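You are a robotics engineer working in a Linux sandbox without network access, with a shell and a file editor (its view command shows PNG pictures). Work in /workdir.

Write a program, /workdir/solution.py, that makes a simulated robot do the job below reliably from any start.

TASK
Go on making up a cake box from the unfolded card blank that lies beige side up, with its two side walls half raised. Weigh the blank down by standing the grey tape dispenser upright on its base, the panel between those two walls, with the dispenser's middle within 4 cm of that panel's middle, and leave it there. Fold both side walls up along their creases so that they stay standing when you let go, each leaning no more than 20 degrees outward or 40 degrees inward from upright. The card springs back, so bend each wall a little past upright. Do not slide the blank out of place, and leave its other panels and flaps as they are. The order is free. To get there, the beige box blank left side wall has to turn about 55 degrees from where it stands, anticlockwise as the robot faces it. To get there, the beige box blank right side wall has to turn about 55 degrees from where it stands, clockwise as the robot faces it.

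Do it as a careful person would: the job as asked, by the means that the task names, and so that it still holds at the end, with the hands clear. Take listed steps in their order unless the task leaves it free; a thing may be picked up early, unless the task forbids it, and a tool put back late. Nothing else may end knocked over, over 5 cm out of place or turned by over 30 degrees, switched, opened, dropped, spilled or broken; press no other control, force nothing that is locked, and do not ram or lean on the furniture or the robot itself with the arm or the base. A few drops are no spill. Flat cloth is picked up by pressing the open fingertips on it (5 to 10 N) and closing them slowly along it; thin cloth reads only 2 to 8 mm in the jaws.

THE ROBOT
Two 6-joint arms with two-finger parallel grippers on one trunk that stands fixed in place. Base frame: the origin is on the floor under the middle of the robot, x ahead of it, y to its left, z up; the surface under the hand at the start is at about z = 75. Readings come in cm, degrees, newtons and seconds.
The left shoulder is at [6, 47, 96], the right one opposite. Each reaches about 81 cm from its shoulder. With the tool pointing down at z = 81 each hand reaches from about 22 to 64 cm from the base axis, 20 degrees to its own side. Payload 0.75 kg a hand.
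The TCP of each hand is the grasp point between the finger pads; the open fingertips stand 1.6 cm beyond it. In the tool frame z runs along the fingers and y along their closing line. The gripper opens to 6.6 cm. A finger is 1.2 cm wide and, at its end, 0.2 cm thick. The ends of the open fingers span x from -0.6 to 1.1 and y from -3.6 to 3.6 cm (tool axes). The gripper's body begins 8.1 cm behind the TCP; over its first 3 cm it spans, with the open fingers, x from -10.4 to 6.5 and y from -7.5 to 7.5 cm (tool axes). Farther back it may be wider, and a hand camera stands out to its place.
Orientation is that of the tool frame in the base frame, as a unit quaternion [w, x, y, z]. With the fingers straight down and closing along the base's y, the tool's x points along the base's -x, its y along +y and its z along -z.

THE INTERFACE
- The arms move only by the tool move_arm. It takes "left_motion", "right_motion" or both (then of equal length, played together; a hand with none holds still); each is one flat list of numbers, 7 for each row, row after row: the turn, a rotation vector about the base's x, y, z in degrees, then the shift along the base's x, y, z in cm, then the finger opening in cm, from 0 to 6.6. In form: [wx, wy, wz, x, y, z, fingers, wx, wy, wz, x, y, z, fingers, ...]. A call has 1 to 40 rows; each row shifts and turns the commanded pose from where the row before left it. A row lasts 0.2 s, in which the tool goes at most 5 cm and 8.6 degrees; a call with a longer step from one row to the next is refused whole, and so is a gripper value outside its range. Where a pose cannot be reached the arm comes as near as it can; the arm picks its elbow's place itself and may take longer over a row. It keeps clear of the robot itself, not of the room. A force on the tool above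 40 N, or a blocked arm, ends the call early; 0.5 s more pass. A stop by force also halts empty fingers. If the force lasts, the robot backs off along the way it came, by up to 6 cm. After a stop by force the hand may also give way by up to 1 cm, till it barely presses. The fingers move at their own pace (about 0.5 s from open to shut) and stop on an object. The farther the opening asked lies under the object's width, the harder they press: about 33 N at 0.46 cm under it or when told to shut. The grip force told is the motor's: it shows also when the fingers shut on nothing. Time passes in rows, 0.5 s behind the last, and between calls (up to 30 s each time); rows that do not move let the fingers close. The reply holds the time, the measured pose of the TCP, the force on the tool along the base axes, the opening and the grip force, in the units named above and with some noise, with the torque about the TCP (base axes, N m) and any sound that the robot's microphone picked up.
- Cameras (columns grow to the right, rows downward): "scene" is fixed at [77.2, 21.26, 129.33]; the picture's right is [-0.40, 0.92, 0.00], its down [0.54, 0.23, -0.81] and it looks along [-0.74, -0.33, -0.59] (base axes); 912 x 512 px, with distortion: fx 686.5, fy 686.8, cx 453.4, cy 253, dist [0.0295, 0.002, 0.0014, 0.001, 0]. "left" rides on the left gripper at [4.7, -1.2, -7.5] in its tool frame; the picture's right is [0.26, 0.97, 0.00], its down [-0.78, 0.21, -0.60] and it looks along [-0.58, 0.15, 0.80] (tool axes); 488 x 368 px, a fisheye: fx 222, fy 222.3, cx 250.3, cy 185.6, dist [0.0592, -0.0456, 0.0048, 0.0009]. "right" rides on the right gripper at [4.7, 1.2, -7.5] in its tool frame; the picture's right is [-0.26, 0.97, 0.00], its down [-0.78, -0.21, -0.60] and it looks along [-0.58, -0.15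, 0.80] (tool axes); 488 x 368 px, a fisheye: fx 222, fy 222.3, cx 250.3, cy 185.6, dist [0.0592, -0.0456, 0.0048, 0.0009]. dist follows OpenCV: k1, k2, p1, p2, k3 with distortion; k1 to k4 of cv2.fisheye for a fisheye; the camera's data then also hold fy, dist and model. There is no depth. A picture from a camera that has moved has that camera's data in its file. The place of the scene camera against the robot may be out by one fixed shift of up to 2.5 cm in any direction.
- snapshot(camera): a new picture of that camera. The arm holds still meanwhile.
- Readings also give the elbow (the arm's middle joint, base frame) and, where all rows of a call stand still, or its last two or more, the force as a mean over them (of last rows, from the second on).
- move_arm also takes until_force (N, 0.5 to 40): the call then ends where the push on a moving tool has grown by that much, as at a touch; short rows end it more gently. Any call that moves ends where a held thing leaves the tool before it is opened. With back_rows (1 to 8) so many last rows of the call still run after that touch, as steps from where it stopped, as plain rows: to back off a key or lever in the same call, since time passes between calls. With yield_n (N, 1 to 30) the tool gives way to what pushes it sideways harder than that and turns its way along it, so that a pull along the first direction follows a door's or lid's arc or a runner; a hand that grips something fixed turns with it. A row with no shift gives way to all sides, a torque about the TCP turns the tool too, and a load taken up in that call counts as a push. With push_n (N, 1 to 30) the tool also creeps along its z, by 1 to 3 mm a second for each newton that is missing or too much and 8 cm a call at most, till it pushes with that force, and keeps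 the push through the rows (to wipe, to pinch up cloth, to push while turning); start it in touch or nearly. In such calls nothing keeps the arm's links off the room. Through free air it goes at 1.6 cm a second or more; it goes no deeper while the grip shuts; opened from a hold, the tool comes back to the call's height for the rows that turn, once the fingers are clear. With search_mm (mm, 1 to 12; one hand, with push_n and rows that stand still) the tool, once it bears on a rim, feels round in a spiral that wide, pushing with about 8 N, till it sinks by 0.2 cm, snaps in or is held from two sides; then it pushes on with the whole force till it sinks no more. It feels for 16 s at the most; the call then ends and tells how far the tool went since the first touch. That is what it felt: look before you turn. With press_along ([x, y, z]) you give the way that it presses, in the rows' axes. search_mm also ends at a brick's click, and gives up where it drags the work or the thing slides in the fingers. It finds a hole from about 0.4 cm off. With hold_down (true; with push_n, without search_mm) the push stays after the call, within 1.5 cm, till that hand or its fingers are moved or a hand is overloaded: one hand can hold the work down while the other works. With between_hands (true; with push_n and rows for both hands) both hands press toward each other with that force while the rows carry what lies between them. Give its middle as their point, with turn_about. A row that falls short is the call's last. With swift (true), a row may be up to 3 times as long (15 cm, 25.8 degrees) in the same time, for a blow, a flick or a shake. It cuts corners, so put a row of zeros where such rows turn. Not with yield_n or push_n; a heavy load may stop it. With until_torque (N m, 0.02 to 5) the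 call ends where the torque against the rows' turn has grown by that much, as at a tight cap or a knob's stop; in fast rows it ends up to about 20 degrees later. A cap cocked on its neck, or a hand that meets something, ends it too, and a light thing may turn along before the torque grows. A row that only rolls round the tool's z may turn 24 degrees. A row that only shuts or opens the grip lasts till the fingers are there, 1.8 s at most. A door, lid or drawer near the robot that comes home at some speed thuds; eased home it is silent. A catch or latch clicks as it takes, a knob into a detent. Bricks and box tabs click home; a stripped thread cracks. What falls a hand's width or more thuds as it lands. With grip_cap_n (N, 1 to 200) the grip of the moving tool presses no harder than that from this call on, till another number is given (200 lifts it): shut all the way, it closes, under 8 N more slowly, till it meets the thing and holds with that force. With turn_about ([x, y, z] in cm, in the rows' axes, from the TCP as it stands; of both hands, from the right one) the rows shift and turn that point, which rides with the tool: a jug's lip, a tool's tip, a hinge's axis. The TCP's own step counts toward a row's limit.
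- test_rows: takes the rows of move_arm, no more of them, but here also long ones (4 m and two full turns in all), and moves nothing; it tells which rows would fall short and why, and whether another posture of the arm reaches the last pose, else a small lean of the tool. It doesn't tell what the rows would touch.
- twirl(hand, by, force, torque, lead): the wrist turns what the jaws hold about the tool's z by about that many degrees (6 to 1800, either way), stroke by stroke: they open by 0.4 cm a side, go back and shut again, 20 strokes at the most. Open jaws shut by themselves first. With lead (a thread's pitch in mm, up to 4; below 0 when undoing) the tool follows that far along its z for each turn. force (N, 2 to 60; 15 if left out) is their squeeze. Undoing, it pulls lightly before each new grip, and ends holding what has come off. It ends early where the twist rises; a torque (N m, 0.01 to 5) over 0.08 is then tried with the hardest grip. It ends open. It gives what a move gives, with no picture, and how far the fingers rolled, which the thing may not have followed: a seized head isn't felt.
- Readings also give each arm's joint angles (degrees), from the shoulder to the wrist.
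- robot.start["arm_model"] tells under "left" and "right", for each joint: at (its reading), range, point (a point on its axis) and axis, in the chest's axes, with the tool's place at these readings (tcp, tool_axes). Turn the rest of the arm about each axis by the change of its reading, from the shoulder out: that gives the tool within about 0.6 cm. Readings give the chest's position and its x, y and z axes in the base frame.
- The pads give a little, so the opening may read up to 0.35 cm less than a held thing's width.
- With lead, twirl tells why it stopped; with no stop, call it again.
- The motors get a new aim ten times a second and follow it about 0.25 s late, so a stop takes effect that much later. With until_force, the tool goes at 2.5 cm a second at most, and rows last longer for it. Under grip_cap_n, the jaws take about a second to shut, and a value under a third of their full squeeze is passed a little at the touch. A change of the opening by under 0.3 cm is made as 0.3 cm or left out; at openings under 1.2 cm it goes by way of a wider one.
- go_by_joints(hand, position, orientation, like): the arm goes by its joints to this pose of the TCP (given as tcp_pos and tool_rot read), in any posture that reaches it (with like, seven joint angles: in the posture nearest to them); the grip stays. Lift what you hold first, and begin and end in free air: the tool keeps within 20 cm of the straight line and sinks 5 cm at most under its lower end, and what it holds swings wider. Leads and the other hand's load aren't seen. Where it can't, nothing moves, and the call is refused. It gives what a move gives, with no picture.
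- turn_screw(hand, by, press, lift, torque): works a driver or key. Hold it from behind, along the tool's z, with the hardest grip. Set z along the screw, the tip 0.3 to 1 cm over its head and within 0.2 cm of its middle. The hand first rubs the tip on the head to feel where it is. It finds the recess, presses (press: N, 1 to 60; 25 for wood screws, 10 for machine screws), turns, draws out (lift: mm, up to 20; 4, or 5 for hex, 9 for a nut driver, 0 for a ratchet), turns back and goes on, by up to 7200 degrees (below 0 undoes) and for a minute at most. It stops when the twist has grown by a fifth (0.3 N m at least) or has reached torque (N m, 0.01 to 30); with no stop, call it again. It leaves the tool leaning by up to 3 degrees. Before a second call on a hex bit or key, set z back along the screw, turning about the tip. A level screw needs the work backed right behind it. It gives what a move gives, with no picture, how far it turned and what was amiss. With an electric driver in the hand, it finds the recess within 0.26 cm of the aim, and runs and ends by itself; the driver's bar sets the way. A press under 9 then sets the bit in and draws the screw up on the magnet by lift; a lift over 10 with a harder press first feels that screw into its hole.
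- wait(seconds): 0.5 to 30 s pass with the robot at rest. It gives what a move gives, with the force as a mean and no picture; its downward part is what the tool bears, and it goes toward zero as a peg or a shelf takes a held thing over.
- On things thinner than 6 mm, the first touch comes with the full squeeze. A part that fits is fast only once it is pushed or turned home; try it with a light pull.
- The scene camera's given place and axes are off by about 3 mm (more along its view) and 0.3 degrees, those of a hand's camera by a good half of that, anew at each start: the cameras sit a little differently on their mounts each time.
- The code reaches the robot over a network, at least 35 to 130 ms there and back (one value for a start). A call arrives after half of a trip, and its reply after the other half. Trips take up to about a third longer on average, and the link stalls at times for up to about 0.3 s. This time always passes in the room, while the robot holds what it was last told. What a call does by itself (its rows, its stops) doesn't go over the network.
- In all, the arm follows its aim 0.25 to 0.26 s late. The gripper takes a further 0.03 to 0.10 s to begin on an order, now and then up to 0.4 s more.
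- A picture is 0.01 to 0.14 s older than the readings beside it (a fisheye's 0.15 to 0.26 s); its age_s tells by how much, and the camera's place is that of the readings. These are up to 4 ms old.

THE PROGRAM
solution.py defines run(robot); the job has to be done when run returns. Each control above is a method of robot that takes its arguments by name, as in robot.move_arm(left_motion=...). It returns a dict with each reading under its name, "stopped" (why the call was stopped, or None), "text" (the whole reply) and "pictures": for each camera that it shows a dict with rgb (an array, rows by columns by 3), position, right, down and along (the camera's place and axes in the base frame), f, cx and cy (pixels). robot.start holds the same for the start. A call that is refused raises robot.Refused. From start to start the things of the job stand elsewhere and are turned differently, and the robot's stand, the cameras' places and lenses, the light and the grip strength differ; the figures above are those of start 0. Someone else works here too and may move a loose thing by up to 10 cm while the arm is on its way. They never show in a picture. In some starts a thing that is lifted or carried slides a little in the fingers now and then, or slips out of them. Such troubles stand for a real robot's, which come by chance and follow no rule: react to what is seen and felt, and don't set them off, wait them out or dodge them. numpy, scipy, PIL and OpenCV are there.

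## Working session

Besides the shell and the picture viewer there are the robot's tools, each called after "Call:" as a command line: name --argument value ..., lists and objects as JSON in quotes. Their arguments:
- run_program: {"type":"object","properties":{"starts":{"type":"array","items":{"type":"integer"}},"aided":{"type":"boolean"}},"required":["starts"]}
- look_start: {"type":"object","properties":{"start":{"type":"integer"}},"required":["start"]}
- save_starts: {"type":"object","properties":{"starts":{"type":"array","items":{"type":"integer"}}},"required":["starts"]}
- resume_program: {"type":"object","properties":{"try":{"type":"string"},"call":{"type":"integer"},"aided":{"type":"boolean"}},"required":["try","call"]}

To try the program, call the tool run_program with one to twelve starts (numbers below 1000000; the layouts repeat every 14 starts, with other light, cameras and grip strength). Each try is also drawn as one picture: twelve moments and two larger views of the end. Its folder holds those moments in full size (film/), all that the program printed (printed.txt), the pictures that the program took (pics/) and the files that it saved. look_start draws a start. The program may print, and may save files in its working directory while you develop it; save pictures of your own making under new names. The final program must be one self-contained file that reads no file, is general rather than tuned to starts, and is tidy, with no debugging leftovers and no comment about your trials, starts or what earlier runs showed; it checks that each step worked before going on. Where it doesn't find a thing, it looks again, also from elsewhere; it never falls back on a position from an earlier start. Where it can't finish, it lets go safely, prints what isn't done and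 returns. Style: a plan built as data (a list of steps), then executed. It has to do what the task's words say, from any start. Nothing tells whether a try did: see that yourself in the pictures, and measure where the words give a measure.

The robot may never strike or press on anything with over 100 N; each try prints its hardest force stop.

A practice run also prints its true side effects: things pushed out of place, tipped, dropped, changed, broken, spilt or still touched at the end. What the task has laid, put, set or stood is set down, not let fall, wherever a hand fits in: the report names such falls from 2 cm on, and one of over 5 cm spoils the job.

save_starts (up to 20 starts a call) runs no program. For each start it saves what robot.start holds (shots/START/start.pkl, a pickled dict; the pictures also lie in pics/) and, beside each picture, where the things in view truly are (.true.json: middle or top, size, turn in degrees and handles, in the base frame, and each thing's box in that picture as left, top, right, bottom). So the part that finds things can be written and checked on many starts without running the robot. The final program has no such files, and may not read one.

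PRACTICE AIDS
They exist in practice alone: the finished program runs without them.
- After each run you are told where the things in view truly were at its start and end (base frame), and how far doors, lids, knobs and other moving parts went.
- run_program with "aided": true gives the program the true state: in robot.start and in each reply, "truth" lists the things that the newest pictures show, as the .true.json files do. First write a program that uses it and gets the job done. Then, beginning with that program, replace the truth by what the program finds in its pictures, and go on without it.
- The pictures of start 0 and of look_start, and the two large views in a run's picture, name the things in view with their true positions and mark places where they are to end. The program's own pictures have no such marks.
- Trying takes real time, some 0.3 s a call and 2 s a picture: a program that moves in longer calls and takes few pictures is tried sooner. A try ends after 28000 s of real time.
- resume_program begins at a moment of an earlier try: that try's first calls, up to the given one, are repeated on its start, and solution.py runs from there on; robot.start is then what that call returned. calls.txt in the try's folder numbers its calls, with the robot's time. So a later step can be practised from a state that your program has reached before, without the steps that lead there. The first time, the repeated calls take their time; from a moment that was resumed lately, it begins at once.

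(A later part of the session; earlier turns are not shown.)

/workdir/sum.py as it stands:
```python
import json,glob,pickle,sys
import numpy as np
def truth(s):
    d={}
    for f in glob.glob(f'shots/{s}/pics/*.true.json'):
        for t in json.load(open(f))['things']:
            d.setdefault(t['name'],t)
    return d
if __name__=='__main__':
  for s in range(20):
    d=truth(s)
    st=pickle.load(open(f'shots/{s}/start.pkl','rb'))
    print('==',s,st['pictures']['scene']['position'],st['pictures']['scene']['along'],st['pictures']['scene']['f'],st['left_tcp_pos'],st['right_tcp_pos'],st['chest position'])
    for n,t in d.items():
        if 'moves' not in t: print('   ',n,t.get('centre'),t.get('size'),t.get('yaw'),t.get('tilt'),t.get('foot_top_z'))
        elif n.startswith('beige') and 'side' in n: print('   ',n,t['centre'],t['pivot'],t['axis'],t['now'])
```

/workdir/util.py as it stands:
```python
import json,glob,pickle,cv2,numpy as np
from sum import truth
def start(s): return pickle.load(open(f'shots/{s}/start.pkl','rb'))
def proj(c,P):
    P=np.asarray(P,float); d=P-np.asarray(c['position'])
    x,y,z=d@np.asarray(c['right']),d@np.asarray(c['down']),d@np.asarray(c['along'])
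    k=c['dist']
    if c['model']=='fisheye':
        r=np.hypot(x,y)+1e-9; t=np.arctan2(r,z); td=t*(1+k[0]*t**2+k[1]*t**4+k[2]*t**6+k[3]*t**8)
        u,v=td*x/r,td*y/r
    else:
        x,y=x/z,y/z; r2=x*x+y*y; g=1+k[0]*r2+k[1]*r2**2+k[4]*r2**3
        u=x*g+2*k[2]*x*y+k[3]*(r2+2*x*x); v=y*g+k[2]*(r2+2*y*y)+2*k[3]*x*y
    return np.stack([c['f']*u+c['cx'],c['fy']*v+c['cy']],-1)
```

Call:
run_program --starts '[2]' --aided true

```text
start 2: the program ran to its end; ended at 48 s after 38 calls; force stops 0; side effects: none; picture: runs/002_start2/film.png
truly, at the start (base frame, cm): tape dispenser middle [36.4, -17.2, 78.6], turned -156.0 degrees; beige box blank middle [38.9, 9.3, 75.0], turned 90.0 degrees; beige box blank left side wall middle [38.9, 0.0, 77.4], turned to 44.9 degrees (shut 90.0, open 0.0); beige box blank right side wall middle [38.9, 18.6, 77.4], turned to 44.9 degrees (shut 90.0, open 0.0); beige box blank left front hook flap middle [29.0, -1.1, 76.2], turned to 6.5 degrees (shut 90.0, open 0.0); beige box blank right front hook flap middle [29.1, 19.7, 76.4], turned to 10.5 degrees (shut 90.0, open 0.0); beige box blank right back hook flap middle [48.9, 19.7, 75.6], turned to 8.6 degrees (shut 90.0, open 0.0); beige box blank front wall middle [29.5, 9.3, 75.7], turned to 11.5 degrees (shut 90.0, open 0.0); beige box blank back wall middle [48.3, 9.3, 75.0], turned to -0.0 degrees (shut 90.0, open 0.0); beige box blank right dust flap middle [57.7, 14.0, 75.7], turned to 163.6 degrees (shut 90.0, open 0.0); beige box blank left back hook flap middle [48.9, -1.1, 75.4], turned to 5.6 degrees (shut 90.0, open 0.0); beige box blank lid middle [57.7, 9.3, 75.0], turned to 0.0 degrees (shut 90.0, open 0.0); top green box blank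 tuck flap middle [54.8, 36.3, 75.8], turned to -0.1 degrees (shut 90.0, open 0.0); green box blank tuck flap middle [54.5, 37.0, 75.4], turned to 0.0 degrees (shut 90.0, open 0.0); beige box blank left dust flap middle [57.7, 4.6, 75.7], turned to 163.6 degrees (shut 90.0, open 0.0); green box blank tuck flap middle [55.1, 37.6, 75.6], turned to -0.0 degrees (shut 90.0, open 0.0)
truly, at the end (base frame, cm): tape dispenser middle [36.4, -17.2, 78.6], turned -156.0 degrees; beige box blank middle [38.9, 9.3, 75.0], turned 90.0 degrees; beige box blank left side wall middle [38.9, 0.0, 77.4], turned to 44.9 degrees (shut 90.0, open 0.0); beige box blank right side wall middle [38.9, 18.6, 77.4], turned to 44.9 degrees (shut 90.0, open 0.0); beige box blank left front hook flap middle [29.0, -1.1, 76.2], turned to 6.5 degrees (shut 90.0, open 0.0); beige box blank left back hook flap middle [48.9, -1.1, 75.4], turned to 5.6 degrees (shut 90.0, open 0.0); top green box blank tuck flap middle [54.8, 36.3, 75.8], turned to -0.1 degrees (shut 90.0, open 0.0); green box blank tuck flap middle [54.5, 37.0, 75.4], turned to 0.0 degrees (shut 90.0, open 0.0); beige box blank right front hook flap middle [29.1, 19.7, 76.4], turned to 10.5 degrees (shut 90.0, open 0.0); order card middle [50.0, -35.0, 75.0], turned -88.0 degrees; green box blank tuck flap middle [55.1, 37.6, 75.6], turned to -0.0 degrees (shut 90.0, open 0.0); beige box blank right back hook flap middle [48.9, 19.7, 75.6], turned to 8.6 degrees (shut 90.0, open 0.0); green box blank tuck flap middle [55.2, 39.6, 75.2], turned to 0.0 degrees (shut 90.0, open 0.0); beige box blank front wall middle [29.5, 9.3, 75.7], turned to 11.5 degrees (shut 90.0, open 0.0); top green box blank lid middle [61.8, 36.4, 75.8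], turned to 0.0 degrees (shut 90.0, open 0.0); top green box blank left dust flap middle [62.0, 27.5, 75.8], turned to 0.0 degrees (shut 90.0, open 0.0)
truly, parts that move: beige box blank left side wall turns from 90 (shut) to 0 (open) degrees: 44.9 at the start, 44.9 to 44.9 on the way, 44.9 at the end; beige box blank right side wall turns from 90 (shut) to 0 (open) degrees: 44.9 at the start, 44.9 to 44.9 on the way, 44.9 at the end; beige box blank left front hook flap turns from 90 (shut) to 0 (open) degrees: 6.5 at the start, 6.5 to 6.5 on the way, 6.5 at the end; beige box blank right front hook flap turns from 90 (shut) to 0 (open) degrees: 10.5 at the start, 10.5 to 10.5 on the way, 10.5 at the end; beige box blank right back hook flap turns from 90 (shut) to 0 (open) degrees: 8.6 at the start, 8.6 to 8.6 on the way, 8.6 at the end; beige box blank front wall turns from 90 (shut) to 0 (open) degrees: 11.5 at the start, 11.5 to 11.5 on the way, 11.5 at the end; beige box blank back wall turns from 90 (shut) to 0 (open) degrees: -0 at the start, -0 to -0 on the way, -0 at the end; beige box blank right dust flap turns from 90 (shut) to 0 (open) degrees: 163.6 at the start, 163.6 to 163.6 on the way, 163.6 at the end
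 77.4], 'moves': 'turns', 'axis': [-1.0, 0.0, 0.0], 'pivot': [38.9, 2.4, 75.1], 'now': 44.9, 'shut_open': [90.0, 0.0]}, {'name': 'beige box blank right side wall', 'centre': [38.9, 18.6, 77.4], 'moves': 'turns', 'axis': [1.0, 0.0, 0.0], 'pivot': [38.9, 16.2, 75.1], 'now': 44.9, 'shut_open': [90.0, 0.0]}, {'name': 'beige box blank left front hook flap', 'centre': [29.0, -1.1, 76.2], 'moves': 'turns', 'axis': [-0.98, 0.0, 0.2], 'pivot': [29.5, 2.3, 75.8], 'now': 6.5, 'shut_open': [90.0, 0.0]}, {'name': 'beige box blank left back hook flap', 'centre': [48.9, -1.1, 75.4], 'moves': 'turns', 'axis': [-1.0, 0.0, 0.0], 'pivot': [48.4, 2.3, 75.1], 'now': 5.6, 'shut_open': [90.0, 0.0]}, {'name': 'top green box blank tuck flap', 'centre': [54.8, 36.3, 75.8], 'moves': 'turns', 'axis': [0.02, -1.0, 0.0], 'pivot': [55.8, 36.3, 75.7], 'now': -0.1, 'shut_open': [90.0, 0.0]}, {'name': 'green box blank tuck flap', 'centre': [54.5, 37.0, 75.4], 'moves': 'turns', 'axis': [0.02, -1.0, 0.0], 'pivot': [55.5, 37.0, 75.4], 'now': 0.0, 'shut_open': [90.0, 0.0]}, {'name': 'beige box blank right front hook flap', 'centre': [29.1, 19.7, 76.4], 'moves': 'turns', 'axis': [0.98, 0.0, -0.2], 'pivot': [29.5, 16.3, 75.8], 'now': 10.5, 'shut_open': [90.0, 0.0]}, {'name': 'order card', 'centre': [50.0, -35.0, 75.0], 'size': [12.7, 7.6, 0.1], 'yaw': -88.0, 'tilt': 0, 'foot_top_z': [75.0, 75.1]}, {'name': 'green box blank tuck flap', 'centre': [55.1, 37.6, 75.6], 'moves': 'turns', 'axis': [-0.01, -1.0, 0.0], 'pivot': [56.1, 37.6, 75.6], 'now': -0.0, 'shut_open': [90.0, 0.0]}, {'name': 'beige box blank right back hook flap', 'centre': [48.9, 19.7, 75.6], 'moves': 'turns', 'axis': [1.0, 0.0, 0.0], 'pivot': [48.4, 16.3, 75.1], 'now': 8.6, 'shut_open': [90.0, 0.0]}, {'name': 'green box blank tuck flap', 'centre':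 [55.2, 39.6, 75.2], 'moves': 'turns', 'axis': [-0.05, -1.0, 0.0], 'pivot': [56.2, 39.5, 75.2], 'now': 0.0, 'shut_open': [90.0, 0.0]}, {'name': 'beige box blank front wall', 'centre': [29.5, 9.3, 75.7], 'moves': 'turns', 'axis': [0.0, 1.0, 0.0], 'pivot': [32.8, 9.3, 75.1], 'now': 11.5, 'shut_open': [90.0, 0.0]}, {'name': 'top green box blank lid', 'centre': [61.8, 36.4, 75.8], 'moves': 'turns', 'axis': [0.02, -1.0, 0.0], 'pivot': [67.8, 36.5, 75.7], 'now': 0.0, 'shut_open': [90.0, 0.0]}, {'name': 'top green box blank left dust flap', 'centre': [62.0, 27.5, 75.8], 'moves': 'turns', 'axis': [1.0, 0.02, 0.0], 'pivot': [62.0, 29.7, 75.7], 'now': 0.0, 'shut_open': [90.0, 0.0]}], 'pictures': {}}
```

```bash
cd /workdir; ls runs/002_start2 runs/002_start2/pics | head -20; cut -c1-260 runs/002_start2/printed.txt | grep -v -e ^left_ -e ^right_ -e ^chest; head -5 runs/002_start2/calls.txt | cut -c1-200; python3 -c "
from util import *
L=pickle.load(open('runs/002_start2/log.pkl','rb'))
T=[p['rgb'][...,::-1] for k,r in L if k=='snap' for c,p in r['pictures'].items() if c!='scene']
print(len(T))
cv2.imwrite('v/a.png',np.vstack([np.hstack(T[i:i+4]) for i in (0,4,8,12)]))
"
```

```text
runs/002_start2:
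calls.txt
film
film.png
log.pkl
pics
printed.txt
solution.py

runs/002_start2/pics:
000_left.json
000_left.png
000_right.json
000_right.png
000_scene.json
000_scene.png
003_left.json
003_left.png
005_left.json
005_left.png
right t 1.6 cmd [ 32.4 -17.2  92. ] err [ 0.05  0.1  -0.24] [-0.6  0.9 -0.1] F [9.7, 11.7, -0.1] w 6.61 0.0 [48.4, 13.5, 0.0, 100.1, 0.3, 67.4, 48.3] None []
left t 3.2 cmd [30.9  9.3 97. ] err [0.   0.23 0.24] [-0.1 -0.2  0. ] F [-9.7, 15.5, -4.2] w 6.61 0.1 [56.5, 19.0, 0.0, 81.0, -0.1, 79.9, 56.5] None []
left t 4.5 cmd [33.9  9.3 91. ] err [-0.17 -0.22  0.75] [-0.6 -0.6 -0.1] F [1.9, -3.5, 6.3] w 6.61 0.2 [53.9, 25.0, 0.0, 82.4, -0.1, 71.9, 53.7] None []
left t 8.3 cmd [38.9 23.3 89. ] err [ 0.02 -0.1  -0.4 ] [ 0.1  2.1 -0.4] F [6.2, -4.1, -2.5] w 6.61 0.0 [26.8, 13.2, 0.0, 110.1, 23.9, 51.9, -77.3] None []
left t 10.2 cmd [38.9 23.3 89. ] err [-0.05  0.2   0.37] [-1.   0.7 -0. ] F [-11.8, 9.0, -1.1] w 6.61 0.0 [34.9, 15.7, 0.0, 102.0, 1.4, 62.5, -25.8] None []
left t 12.8 cmd [38.9 -0.7 91. ] err [-0.03  0.52 -0.28] [-0.2  0.3 -0.4] F [-10.0, 18.6, -2.5] w 6.61 0.1 [58.2, 35.6, 0.0, 68.7, -10.4, 58.3, 31.9] None []
left t 14.8 cmd [30.9  9.3 97. ] err [ 0.13 -0.28 -1.2 ] [ 1.1  0.2 -0.6] F [10.9, -17.4, -0.2] w 6.61 0.0 [56.8, 21.3, 0.0, 80.2, -0.5, 79.5, 56.2] None []
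left t 16.3 cmd [38.9 14.3 97. ] err [-0.08  0.03  0.12] [ 0.  -0.5  0.2] F [-17.0, 12.9, -4.6] w 6.61 0.1 [39.6, 32.9, 0.0, 60.9, 12.6, 101.2, 40.5] None []
taken ['stopped', 'text', 'taken', 'truth', 'pictures']
left t 18.8 cmd [38.9 34.3 95. ] err [ 0.03 -0.38 -0.37] [-0.1  2.4  0.1] F [14.6, -7.1, 0.0] w 6.61 0.1 [21.2, 4.4, 0.0, 106.8, 0.9, 71.0, -39.1] None []
right t 20.4 cmd [ 32.7 -18.8  92. ] err [-0.07  0.01 -0.29] [-0.2  1.3 -0.2] F [9.7, 10.8, -0.6] w 6.61 0.1 [46.1, 11.6, 0.0, 103.0, 1.0, 66.4, 21.9] None []
right t 21.7 cmd [ 36.4 -17.2  87. ] err [-0.21 -0.25  0.47] [0.6 0.7 0. ] F [-8.8, -8.8, 0.6] w 6.61 0.0 [44.0, 20.4, 0.0, 98.7, 1.0, 61.1, 19.4] None []
right t 22.6 cmd [ 36.4 -17.2  84.5] err [0.2  0.09 0.86] [ 1.   0.1 -0.1] F [1.7, 2.5, 5.5] w 6.61 0.0 [43.9, 22.9, 0.0, 99.3, 1.1, 57.2, 19.4] None []
right t 24.1 cmd [ 34.6 -18.   85. ] err [-0.01 -0.18 -0.43] [-0.3  1.5 -0.1] F [8.5, 9.1, -5.2] w 6.61 0.1 [50.1, 11.9, 0.0, 123.1, -23.5, 25.4, 45.9] None []
right t 27.7 cmd [ 36.4 -17.2  87. ] err [-0.09 -0.17  0.5 ] [-0.1  1.9 -0.7] F [-9.9, -9.5, 0.0] w 6.61 0.0 [43.8, 21.5, 0.0, 97.0, 1.3, 63.0, -70.1] None []
right t 29.4 cmd [ 39.7 -24.5  83. ] err [-0.07  0.2   0.9 ] [-0.4  0.8  1. ] F [0.1, 0.7, 3.4] w 6.61 0.0 [19.9, 24.3, 0.0, 106.7, 35.7, 58.4, -116.6] None []
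right t 30.7 cmd [ 41.3 -28.2  82. ] err [-0.49  0.1   0.54] [-0.5  1.4  1.1] F [-11.8, -2.1, 3.8] w 6.61 0.0 [8.7, 31.9, 0.0, 104.4, 46.3, 68.9, -133.3] None []
right t 33.7 cmd [ 36.4 -17.2  90. ] err [-0.01 -0.28  0.53] [ 1.2  1.  -0.1] F [-9.7, -10.3, -1.4] w 6.61 0.1 [43.4, 18.0, 0.0, 95.9, 1.7, 66.0, -11.2] None []
right t 37.9 cmd [33.1 -9.9 84. ] err [ 0.07 -0.12  0.6 ] [-0.7 -0.8  0.8] F [-7.1, -15.5, 1.5] w 6.61 0.1 [61.0, 36.8, 0.0, 79.3, -17.4, 76.9, 132.1] None []
right t 42.2 cmd [ 36.4 -17.2  90. ] err [-0.29 -0.02 -0.93] [-0.9  2.2 -0.3] F [-1.8, -1.6, -8.0] w 6.61 0.1 [44.2, 20.4, 0.0, 95.3, 1.1, 66.5, -10.1] None []
right t 47.2 cmd [ 36.4 -17.2  86. ] err [0.05 0.1  0.83] [-1.6  0.5 -0.3] F [2.5, 3.1, 5.1] w 6.61 0.1 [44.8, 22.5, 0.0, 96.7, -0.9, 62.3, -158.6] None []
clock: 47.2
right joints allow a turn about the tool's z of: [330.0, -10.0]
{'stopped': None, 'text': 'right hand would fall short: row 1 (row 1: joint 2 at its end (1 is at the shoulder); short by 19.4 cm and 0.0 degrees; no clear posture reaches the last pose from here)', 'right hand would fall short': 'row 1 (row 1: joint 2 at its 
1 1.6 s move_arm
2 3.2 s move_arm
3 3.3 s snapshot
4 4.5 s move_arm
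5 4.6 s snapshot
16
```

View /workdir/v/a.png

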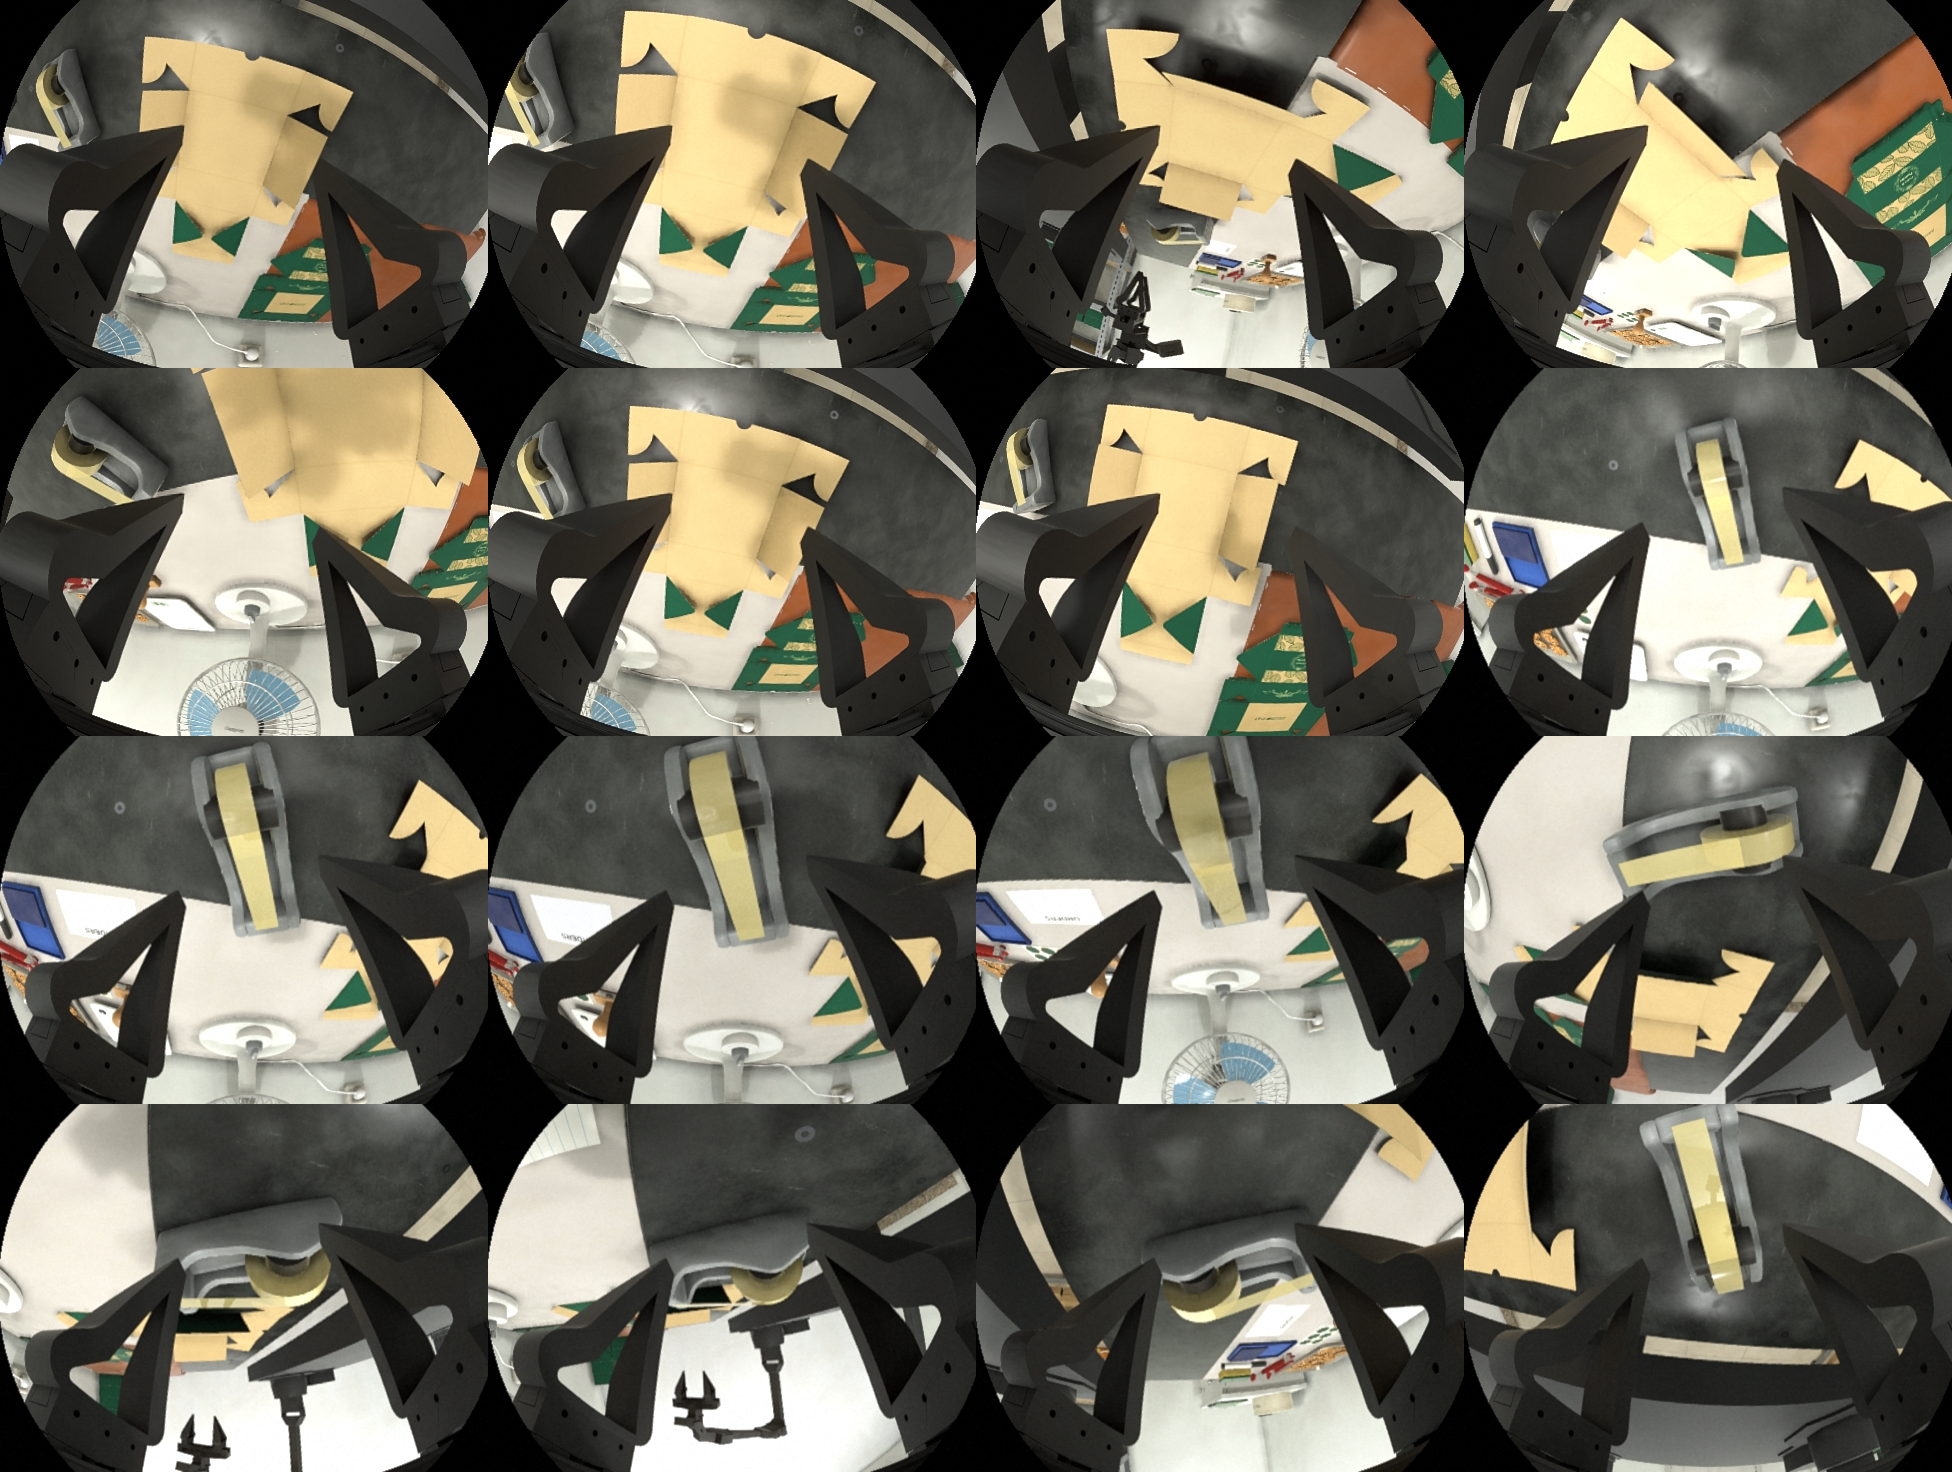

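```bash
cd /workdir; mkdir -p src; cat > src/a_model.py <<'E'
"""Weigh a cake-box blank down with the tape dispenser and fold up its side walls.

Shape models of the blank and the dispenser are fitted to the yellow edges in the
pictures. A fit to a hand camera's picture also tells where that hand truly is, which
the joint readings give only roughly. Lengths are in cm, angles in degrees.
"""
import itertools

import cv2
import numpy as np
from scipy import ndimage
from scipy.spatial.transform import Rotation

TABLE = 75.0
UP = np.array([0.0, 0.0, 1.0])
HANDS = ("right", "left")
SIDE = {"right": -1, "left": 1}


def turn(yaw=0.0, pitch=0.0, roll=0.0):
    return Rotation.from_euler("ZYX", [yaw, pitch, roll], degrees=True).as_matrix()


def from_rotvec(vector):
    return Rotation.from_rotvec(vector, degrees=True).as_matrix()


def to_rotvec(matrix):
    return Rotation.from_matrix(matrix).as_rotvec(degrees=True)


def frame(position=(0, 0, 0), rotation=np.eye(3)):
    pose = np.eye(4)
    pose[:3, :3], pose[:3, 3] = rotation, position
    return pose


def apply(pose, points):
    return np.asarray(points, float) @ pose[:3, :3].T + pose[:3, 3]


def unit(vectors):
    return vectors / (np.linalg.norm(vectors, axis=-1, keepdims=True) + 1e-12)


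def wrap(angle):
    return (angle + 180.0) % 360.0 - 180.0


# ---------------------------------------------------------------- shapes

PLAIN, YELLOW, HIDDEN = 0, 1, 2


class Mesh:
    """Convex faces, each with the look of its front (anticlockwise) and of its back."""

    def __init__(self, faces):
        self.points = np.vstack([corners for corners, _, _ in faces])
        triangles, looks, edges, first = [], [], [], 0
        for corners, front, back in faces:
            n = len(corners)
            triangles += [(first, first + i, first + i + 1) for i in range(1, n - 1)]
            looks += [(front, back)] * (n - 2)
            edges += [(first + i, first + (i + 1) % n) for i in range(n)]
            first += n
        self.triangles, self.looks, self.edges = map(np.array, (triangles, looks, edges))

    def cast(self, origin, rays):
        """The look of and the distance to what each ray meets first."""
        a, b, c = (self.points[self.triangles[:, i]] - origin for i in range(3))
        volume = np.einsum("ij,ij->i", a, np.cross(b, c))
        sign = np.sign(volume)[:, None]
        u, v, w = (rays @ (sign * np.cross(p, q)).T for p, q in ((b, c), (c, a), (a, b)))
        inside = (u >= 0) & (v >= 0) & (w >= 0) & (np.abs(volume) > 1e-9)
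        distance = np.where(inside, np.abs(volume) / np.maximum(u + v + w, 1e-12), np.inf)
        hit, nearest = distance.argmin(1), distance.min(1)
        look = self.looks[hit, (volume[hit] > 0).astype(int)]
        return np.where(np.isfinite(nearest), look, PLAIN), nearest


# The blank's frame: origin under the middle of its base, x toward the lid.
BASE_X, BASE_Y, WALL, CARD = 6.1, 6.9, 6.7, 0.08
HOOK_ARC = [(3.35 - 3.35 * np.sin(t), 6.7 - 3.35 * np.cos(t)) for t in np.linspace(0, np.pi / 2, 5)]
HOOK = ([(0, 0), (6.65, 0), (6.65, 6.7), (3.35, 3.35)], [(6.65, 6.7)] + HOOK_ARC[::-1])
DUST_FLAP = [(0, 0), (12, 0), (6.5, 5.7), (5.5, 5.7)]


def panel(pose, outline, side=1):
    corners = apply(pose, [(x, side * y, 0) for x, y in outline])
    normal = np.cross(corners[1] - corners[0], corners[2] - corners[0])
    return (corners, YELLOW, PLAIN) if normal @ pose[:3, 2] > 0 else (corners, PLAIN, YELLOW)


def rectangle(x0, x1, y0, y1):
    return [(x0, y0), (x1, y0), (x1, y1), (x0, y1)]


def resting_panels():
    """All panels of the blank but the side walls."""
    back = frame((BASE_X, 0, CARD))
    front = frame((-BASE_X, 0, CARD), turn(180, -11.5))
    lid = back @ frame((WALL, 0, 0))
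    tuck = lid @ frame((12, 0, 0), turn(0, -20))
    faces = [panel(frame((0, 0, CARD)), rectangle(-BASE_X, BASE_X, -BASE_Y, BASE_Y)),
             panel(back, rectangle(0, WALL, -7, 7)), panel(front, rectangle(0, WALL, -7, 7)),
             panel(lid, rectangle(0, 12, -6.75, 6.75)), panel(tuck, rectangle(0, 2, -6.5, 6.5))]
    for wall, side, angle in ((back, 1, 8.6), (back, -1, 5.6), (front, 1, 6.5), (front, -1, 10.5)):
        hinge = wall @ frame((0, 7 * side, 0), turn(roll=side * angle))
        faces += [panel(hinge, part, side) for part in HOOK]
    for side in (1, -1):
        faces.append(panel(lid @ frame((0, 6.76 * side, 0), turn(roll=side * 163.6)), DUST_FLAP, side))
    return faces


def side_wall(side, angle):
    hinge = frame((0, side * BASE_Y, CARD), turn(roll=side * angle))
    return panel(hinge, rectangle(-BASE_X, BASE_X, 0, WALL), side)


def prism(outline, y0, y1, look):
    """A convex outline in x and z, drawn out along y."""
    near, far = (np.array([(x, y, z) for x, z in outline], float) for y in (y0, y1))
    rim = [np.array([near[i - 1], near[i], far[i], far[i - 1]]) for i in range(len(outline))]
    return [(corners, look, look) for corners in [near, far] + rim]


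def circle(x, z, radius, n):
    return [(x + radius * np.cos(t), z + radius * np.sin(t)) for t in np.arange(n) * 2 * np.pi / n]


# The dispenser's frame: origin under its middle, x from the cutter toward the roll.
DISPENSER_X, DISPENSER_Y = 7.5, 2.9
CHEEK = [(-7.5, 5.0), (-6.0, 5.2), (-4.3, 3.3), (-1.0, 3.3), (2.0, 4.3), (4.3, 4.2), (7.5, 1.8)]
ROLL_X, ROLL_Z, ROLL_R, TAPE_Y = 3.0, 4.3, 2.9, 0.9
STRIP = [(-6.6, 5.3), (2.4, 7.15)]


def dispenser_faces():
    faces = prism(circle(ROLL_X, ROLL_Z, ROLL_R, 20), -TAPE_Y, TAPE_Y, YELLOW)
    faces += prism(STRIP, -TAPE_Y, TAPE_Y, YELLOW)[2:3]
    faces += prism(circle(ROLL_X, ROLL_Z, 1.4, 8), -2.1, 2.1, PLAIN)
    faces += prism(rectangle(-7.4, 7.4, 0, 1.6), -2.1, 2.1, PLAIN)
    faces += prism(rectangle(-7.4, -6.0, 1.6, 5.0), -2.1, 2.1, PLAIN)
    for (x0, z0), (x1, z1) in zip(CHEEK, CHEEK[1:]):
        for side in (1, -1):
            faces += prism([(x0, 0), (x1, 0), (x1, z1), (x0, z0)], side * 2.1, side * DISPENSER_Y, PLAIN)
    return faces


def finger_faces(opening):
    """Wedges that enclose the fingers, in the tool's frame."""
    faces = []
    for side in (1, -1):
        tip, root = (np.array([(x, side * (opening / 2 + y), z) for x, y in outline])
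                     for outline, z in ((rectangle(-1.1, 1.4, -0.3, 0.7), 2.0),
                                        (rectangle(-3.0, 2.3, -0.5, 4.5), -7.0)))
        faces += [(np.array([tip[i - 1], tip[i], root[i], root[i - 1]]), HIDDEN, HIDDEN) for i in range(4)]
    return faces


def placed(pose, faces):
    return [(apply(pose, corners), front, back) for corners, front, back in faces]


RESTING_PANELS = resting_panels()
DISPENSER = dispenser_faces()


E
cat > src/b_vision.py <<'E'
# ---------------------------------------------------------------- vision
# A state is a dict of arrays: "blank" (x, y, yaw), "walls" (the angles from flat of the
# walls on the robot's right and left), "dispenser" (x, y, z, yaw, pitch, roll) and
# "camera" (the rotation vector and shift that correct the camera's given pose).

RESTING_POINTS, DISPENSER_POINTS = Mesh(RESTING_PANELS).points, Mesh(DISPENSER).points


def blank_pose(state):
    x, y, yaw = state["blank"]
    return frame((x, y, TABLE), turn(yaw))


def dispenser_pose(state):
    return frame(state["dispenser"][:3], turn(*state["dispenser"][3:]))


def dispenser_state(pose):
    return np.r_[pose[:3, 3], Rotation.from_matrix(pose[:3, :3]).as_euler("ZYX", degrees=True)]


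def parts(state):
    """The name, pose, faces and corner points of each part that a state holds."""
    found = []
    if "blank" in state:
        pose = blank_pose(state)
        found.append(("blank", pose, RESTING_PANELS, RESTING_POINTS))
        for hand, angle in zip(HANDS, state["walls"]):
            face = side_wall(SIDE[hand], angle)
            found.append((hand + " wall", pose, [face], face[0]))
    if "dispenser" in state:
        found.append(("dispenser", dispenser_pose(state), DISPENSER, DISPENSER_POINTS))
    return found


def yellowness(rgb):
    """A picture's yellow chroma, and a mask of what is as yellow as card or tape."""
    image = cv2.GaussianBlur(rgb.astype(np.float32), (0, 0), 0.7)
    pixels = image[::4, ::4].reshape(-1, 3)
    pixels = pixels[(pixels.min(1) > 30) & (pixels.max(1) < 245) & (np.ptp(pixels, axis=1) < 0.25 * pixels.max(1))]
    if len(pixels) > 200:
        image = image / np.median(pixels / pixels.mean(1, keepdims=True), axis=0)
    red, green, blue = cv2.split(image)
    chroma = np.clip(np.minimum(green - blue - 0.4 * np.maximum(red - green, 0), red - blue), 0, None)
    return chroma, np.clip((chroma / (green + 40) - 0.07) / 0.06, 0, 1)


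class View:
    """One picture. Its pose is corrected about a pivot: the TCP, or the fixed camera itself."""

    def __init__(self, picture, tool=None, opening=None):
        self.lens = picture
        self.pose = frame(picture["position"], np.column_stack([picture[k] for k in ("right", "down", "along")]))
        self.chroma, self.mask = yellowness(picture["rgb"])
        self.pivot = (self.pose if tool is None else tool)[:3, 3]
        self.fingers = [] if tool is None else placed(tool, finger_faces(opening))

    def correction(self, state):
        rotation = from_rotvec(state["camera"][:3])
        return frame(self.pivot + state["camera"][3:] - rotation @ self.pivot, rotation)

    def camera(self, state):
        return self.correction(state) @ self.pose

    def project(self, state, points):
        """The pixels of points; those that the lens cannot see land far outside the picture."""
        x, y, z = np.moveaxis(apply(np.linalg.inv(self.camera(state)), points), -1, 0)
        k, radius = self.lens["dist"], np.hypot(x, y) + 1e-9
        angle = np.arctan2(radius, z)
        if self.lens["model"] == "fisheye":
            scale = angle * np.polyval([k[3], k[2], k[1], k[0], 1], angle ** 2) / radius
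            u, v, seen = x * scale, y * scale, angle < 1.07
        else:
            x, y = x / np.maximum(z, 1e-3), y / np.maximum(z, 1e-3)
            r2 = x * x + y * y
            scale = np.polyval([k[4], k[1], k[0], 1], r2)
            u = x * scale + 2 * k[2] * x * y + k[3] * (r2 + 2 * x * x)
            v = y * scale + 2 * k[3] * x * y + k[2] * (r2 + 2 * y * y)
            seen = angle < 1.0
        pixels = np.stack([self.lens["f"] * u + self.lens["cx"], self.lens["fy"] * v + self.lens["cy"]], -1)
        return np.where(seen[..., None], pixels, -1000.0)

    def contains(self, pixels, margin=3):
        return ((pixels > margin) & (pixels < np.array(self.mask.shape[::-1]) - margin)).all(-1)

    def mesh(self, state):
        """All that the state and the fingers put in view, and the part of each point."""
        faces, names = [], []
        for name, pose, own, points in parts(state):
            faces += placed(pose, own)
            names += [name] * len(points)
        return Mesh(faces + placed(self.correction(state), self.fingers)), np.array(names)


def sample(image, pixels):
    return ndimage.map_coordinates(image, [pixels[..., 1], pixels[..., 0]], order=1, mode="constant")


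class Outline:
    """Points on the models' edges where the picture should change from plain to yellow."""

    def __init__(self, view, state):
        mesh, names = view.mesh(state)
        edges = mesh.edges[mesh.edges[:, 0] < len(names)]
        middles = mesh.points[edges].mean(1).round(3)
        edges = edges[np.unique(middles, axis=0, return_index=True)[1]]
        lengths = np.linalg.norm(mesh.points[edges[:, 0]] - mesh.points[edges[:, 1]], axis=1)
        counts = np.maximum(1, np.round(lengths / 0.5)).astype(int)
        ends = np.repeat(edges, counts, axis=0)
        share = np.concatenate([(np.arange(n) + 0.5) / n for n in counts])[:, None]
        a, b = mesh.points[ends[:, 0]], mesh.points[ends[:, 1]]
        eye = view.camera(state)[:3, 3]
        offset = a + share * (b - a) - eye
        rays, across = unit(offset), unit(np.cross(offset, b - a)) / view.lens["f"]
        (one, one_depth), (other, other_depth) = (mesh.cast(eye, rays + s * across) for s in (0.05, -0.05))
        in_front = np.minimum(one_depth, other_depth) > np.linalg.norm(offset, axis=1) - 0.3
        keep = np.flatnonzero((one + other == YELLOW) & in_front)
        for look, s in ((one, 3), (other, -3)):
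            beside = rays[keep] + s * across[keep]
            keep = keep[(mesh.cast(eye, beside)[0] == look[keep]) & view.contains(view.project(state, eye + beside))]
        self.view, self.ends, self.share, self.names = view, ends[keep], share[keep], names[ends[keep, 0]]
        inward = across[keep] * np.where(one[keep] == YELLOW, 1, -1)[:, None]
        self.normals = unit(view.project(state, eye + rays[keep] + inward) - self.pixels(state))

    def pixels(self, state):
        points = np.vstack([apply(pose, own) for _, pose, _, own in parts(state)])
        a, b = points[self.ends[:, 0]], points[self.ends[:, 1]]
        return self.view.project(state, a + self.share * (b - a))

    def contrast(self, state, reach):
        """How much yellower the picture is inside each point than outside it."""
        pixels, step = self.pixels(state), reach * self.normals
        return sample(self.view.mask, pixels + step) - sample(self.view.mask, pixels - step)

    def offsets(self, state, reach):
        """How far along its normal each point lies from a yellow edge, and whether one is there."""
        steps = np.arange(-reach - 3, reach + 3.01, 0.25)
        line = self.pixels(state)[:, None] + steps[:, None] * self.normals[:, None]
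        slope = 4 * ndimage.gaussian_filter1d(sample(self.view.chroma, line), 3, axis=1, order=1)[:, 12:-12]
        mask = sample(self.view.mask, line)
        slope = slope * (mask[:, 24:] - mask[:, :-24] > 0.4)
        steps = steps[12:-12]
        best = (slope * np.exp(-0.5 * (steps / (reach + 4)) ** 2)).argmax(1)
        return steps[best], (slope.max(1) > 2) & (np.abs(steps[best]) < reach)


def shifted(state, keys, change):
    sizes = np.cumsum([len(state[key]) for key in keys])[:-1]
    return {**state, **{key: state[key] + part for key, part in zip(keys, np.split(change, sizes))}}


def refine(view, prior, spread, state=None, reaches=(10, 6, 4, 3)):
    """Fit the entries named in spread (their doubts about the prior) to the picture's edges."""
    state, keys = state or prior, list(spread)
    sigma = np.concatenate([spread[key] for key in keys]).astype(float)
    for reach in reaches:
        outline = Outline(view, state)
        if len(outline.names) < 8:
            break
        offsets, found = outline.offsets(state, reach)
        pixels = outline.pixels(state)
        slopes = np.column_stack([((outline.pixels(shifted(state, keys, 1e-3 * step)) - pixels)
                                   * outline.normals).sum(1) * 1e3 for step in np.diag(sigma)])
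        gone = np.concatenate([state[key] - prior[key] for key in keys]) / sigma
        change = np.zeros(len(sigma))
        for scale in np.geomspace(reach, reach / 5, 6):
            weights = 0.5 * found / (1 + ((offsets - slopes @ change) / scale) ** 2) ** 1.5
            change = np.linalg.solve(slopes.T * weights @ slopes + np.eye(len(sigma)),
                                     slopes.T * weights @ offsets - gone)
        state = shifted(state, keys, change * sigma)
    return state


def support(view, state):
    """For each part: how many of its outline's points lie on an edge, and their share."""
    outline = Outline(view, state)
    offsets, found = outline.offsets(state, 4)
    good = found & (np.abs(offsets) < 2)
    return {name: (int(good[outline.names == name].sum()),
                   good[outline.names == name].sum() / max(1, (outline.names == name).sum()))
            for name, _, _, _ in parts(state)}


E
cat > dev.py <<'E'
from util import *
exec(open('src/a_model.py').read()+open('src/b_vision.py').read())
np.set_printoptions(precision=2,suppress=True,linewidth=170)
def toolpose(r,h):
    q=r[h+'_tool_rot']; return frame(r[h+'_tcp_pos'],Rotation.from_quat([*q[1:],q[0]]).as_matrix())
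def draw(view,state,k=1):
    im=cv2.resize(view.lens['rgb'][...,::-1],None,fx=k,fy=k,interpolation=cv2.INTER_CUBIC)
    o=Outline(view,state); p=o.pixels(state); off,f=o.offsets(state,4)
    for q,a,b in zip(p,off,f): cv2.circle(im,tuple(((q+.5)*k-.5).round().astype(int)),1,(255,0,0) if b and abs(a)<2 else (0,0,255),-1)
    return im
def grid(T,n,name='v/a.png'):
    T=list(T)+[0*T[0]]*(-len(T)%n); cv2.imwrite(name,np.vstack([np.hstack(T[i:i+n]) for i in range(0,len(T),n)]))
def tstate(d):
    if isinstance(d,list): d={t['name']:t for t in d}
    b=d['beige box blank']; t=d['tape dispenser']
    return dict(blank=np.array([*b['centre'][:2],b['yaw']-90.]),walls=np.array([44.9,44.9]),dispenser=np.array([*t['centre'][:2],75,t['yaw'],0,0]),camera=np.zeros(6))
E
cat > t1.py <<'E'
from dev import *
import time
T=[];C={}
for s in range(20):
    v=View(start(s)['pictures']['scene']); st=tstate(truth(s)); d=st.pop('dispenser'); t=time.time()
    r=refine(v,st,dict(camera=[.3]*3+[1.5]*3),reaches=(25,20,10,6,4,3,3))
    print(s,r['camera'],{k:(a,round(float(b),2)) for k,(a,b) in support(v,r).items()},round(time.time()-t,2))
    r['dispenser']=d; C[s]=r
    if s in(15,2,9,3): T.append(draw(v,r)); 
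    if s in (2,9): T.append(cv2.cvtColor((v.mask*255).astype(np.uint8),8))
grid(T,2); pickle.dump(C,open('calib.pkl','wb'))
E
python3 t1.py
```

```text
0 [-0.04 -0.05 -0.12 -0.28 -0.52  1.47] {'blank': (120, 0.94), 'right wall': (34, 1.0), 'left wall': (22, 1.0)} 0.05
1 [ 0.09  0.06  0.13 -1.24  0.5   1.26] {'blank': (192, 0.97), 'right wall': (38, 1.0), 'left wall': (37, 0.95)} 0.05
2 [ 0.05 -0.01 -0.04 -0.14  1.58  0.31] {'blank': (220, 0.89), 'right wall': (37, 0.97), 'left wall': (42, 1.0)} 0.06
3 [-0.23  0.1  -0.01  0.17 -0.71  1.12] {'blank': (276, 0.95), 'right wall': (22, 0.96), 'left wall': (42, 0.98)} 0.06
4 [-0.    0.26 -0.3   0.52 -0.56  1.4 ] {'blank': (129, 0.96), 'right wall': (37, 1.0), 'left wall': (37, 1.0)} 0.05
5 [-0.22  0.13 -0.09 -0.43  0.82  1.05] {'blank': (149, 0.93), 'right wall': (35, 0.95), 'left wall': (35, 0.95)} 0.05
6 [-0.05  0.04  0.05 -0.02  1.65  2.14] {'blank': (265, 0.92), 'right wall': (31, 1.0), 'left wall': (44, 1.0)} 0.06
7 [-0.15 -0.04  0.08 -0.86 -0.56  1.71] {'blank': (189, 0.65), 'right wall': (34, 1.0), 'left wall': (34, 1.0)} 0.06
8 [-0.   -0.05  0.22  0.77  0.79  1.23] {'blank': (189, 0.79), 'right wall': (37, 1.0), 'left wall': (42, 1.0)} 0.06
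9 [-0.    0.07 -0.28  0.55  0.98  0.99] {'blank': (258, 0.91), 'right wall': (31, 1.0), 'left wall': (29, 1.0)} 0.06
10 [-0.17  0.08 -0.07 -0.83  0.65  1.33] {'blank': (233, 0.82), 'right wall': (42, 1.0), 'left wall': (33, 0.97)} 0.06
11 [-0.17 -0.12 -0.08  0.87 -0.6   1.49] {'blank': (275, 0.95), 'right wall': (34, 1.0), 'left wall': (44, 1.0)} 0.06
12 [-0.07  0.08 -0.08 -0.63 -1.1   1.15] {'blank': (221, 0.82), 'right wall': (41, 1.0), 'left wall': (34, 1.0)} 0.06
13 [-0.02 -0.   -0.09 -0.57 -1.08  1.28] {'blank': (198, 0.77), 'right wall': (36, 1.0), 'left wall': (41, 0.98)} 0.06
14 [-0.16  0.11 -0.04 -0.64  0.62  1.3 ] {'blank': (210, 0.76), 'right wall': (41, 1.0), 'left wall': (32, 1.0)} 0.06
15 [-0.43 -0.08 -0.15  1.07  0.01  1.18] {'blank': (266, 0.93), 'right wall': (36, 1.0), 'left wall': (42, 1.0)} 0.06
16 [-0.15  0.08  0.01 -0.43 -1.19  0.7 ] {'blank': (128, 0.96), 'right wall': (35, 0.97), 'left wall': (23, 1.0)} 0.04
17 [ 0.04  0.14  0.02 -0.7   0.61  0.71] {'blank': (166, 0.96), 'right wall': (37, 1.0), 'left wall': (36, 0.92)} 0.04
18 [-0.07 -0.02  0.07  0.42 -0.17  1.35] {'blank': (269, 0.93), 'right wall': (36, 1.0), 'left wall': (44, 1.0)} 0.05
19 [ 0.06 -0.   -0.03  0.57  1.36  0.94] {'blank': (186, 0.71), 'right wall': (35, 1.0), 'left wall': (42, 1.0)} 0.05
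```

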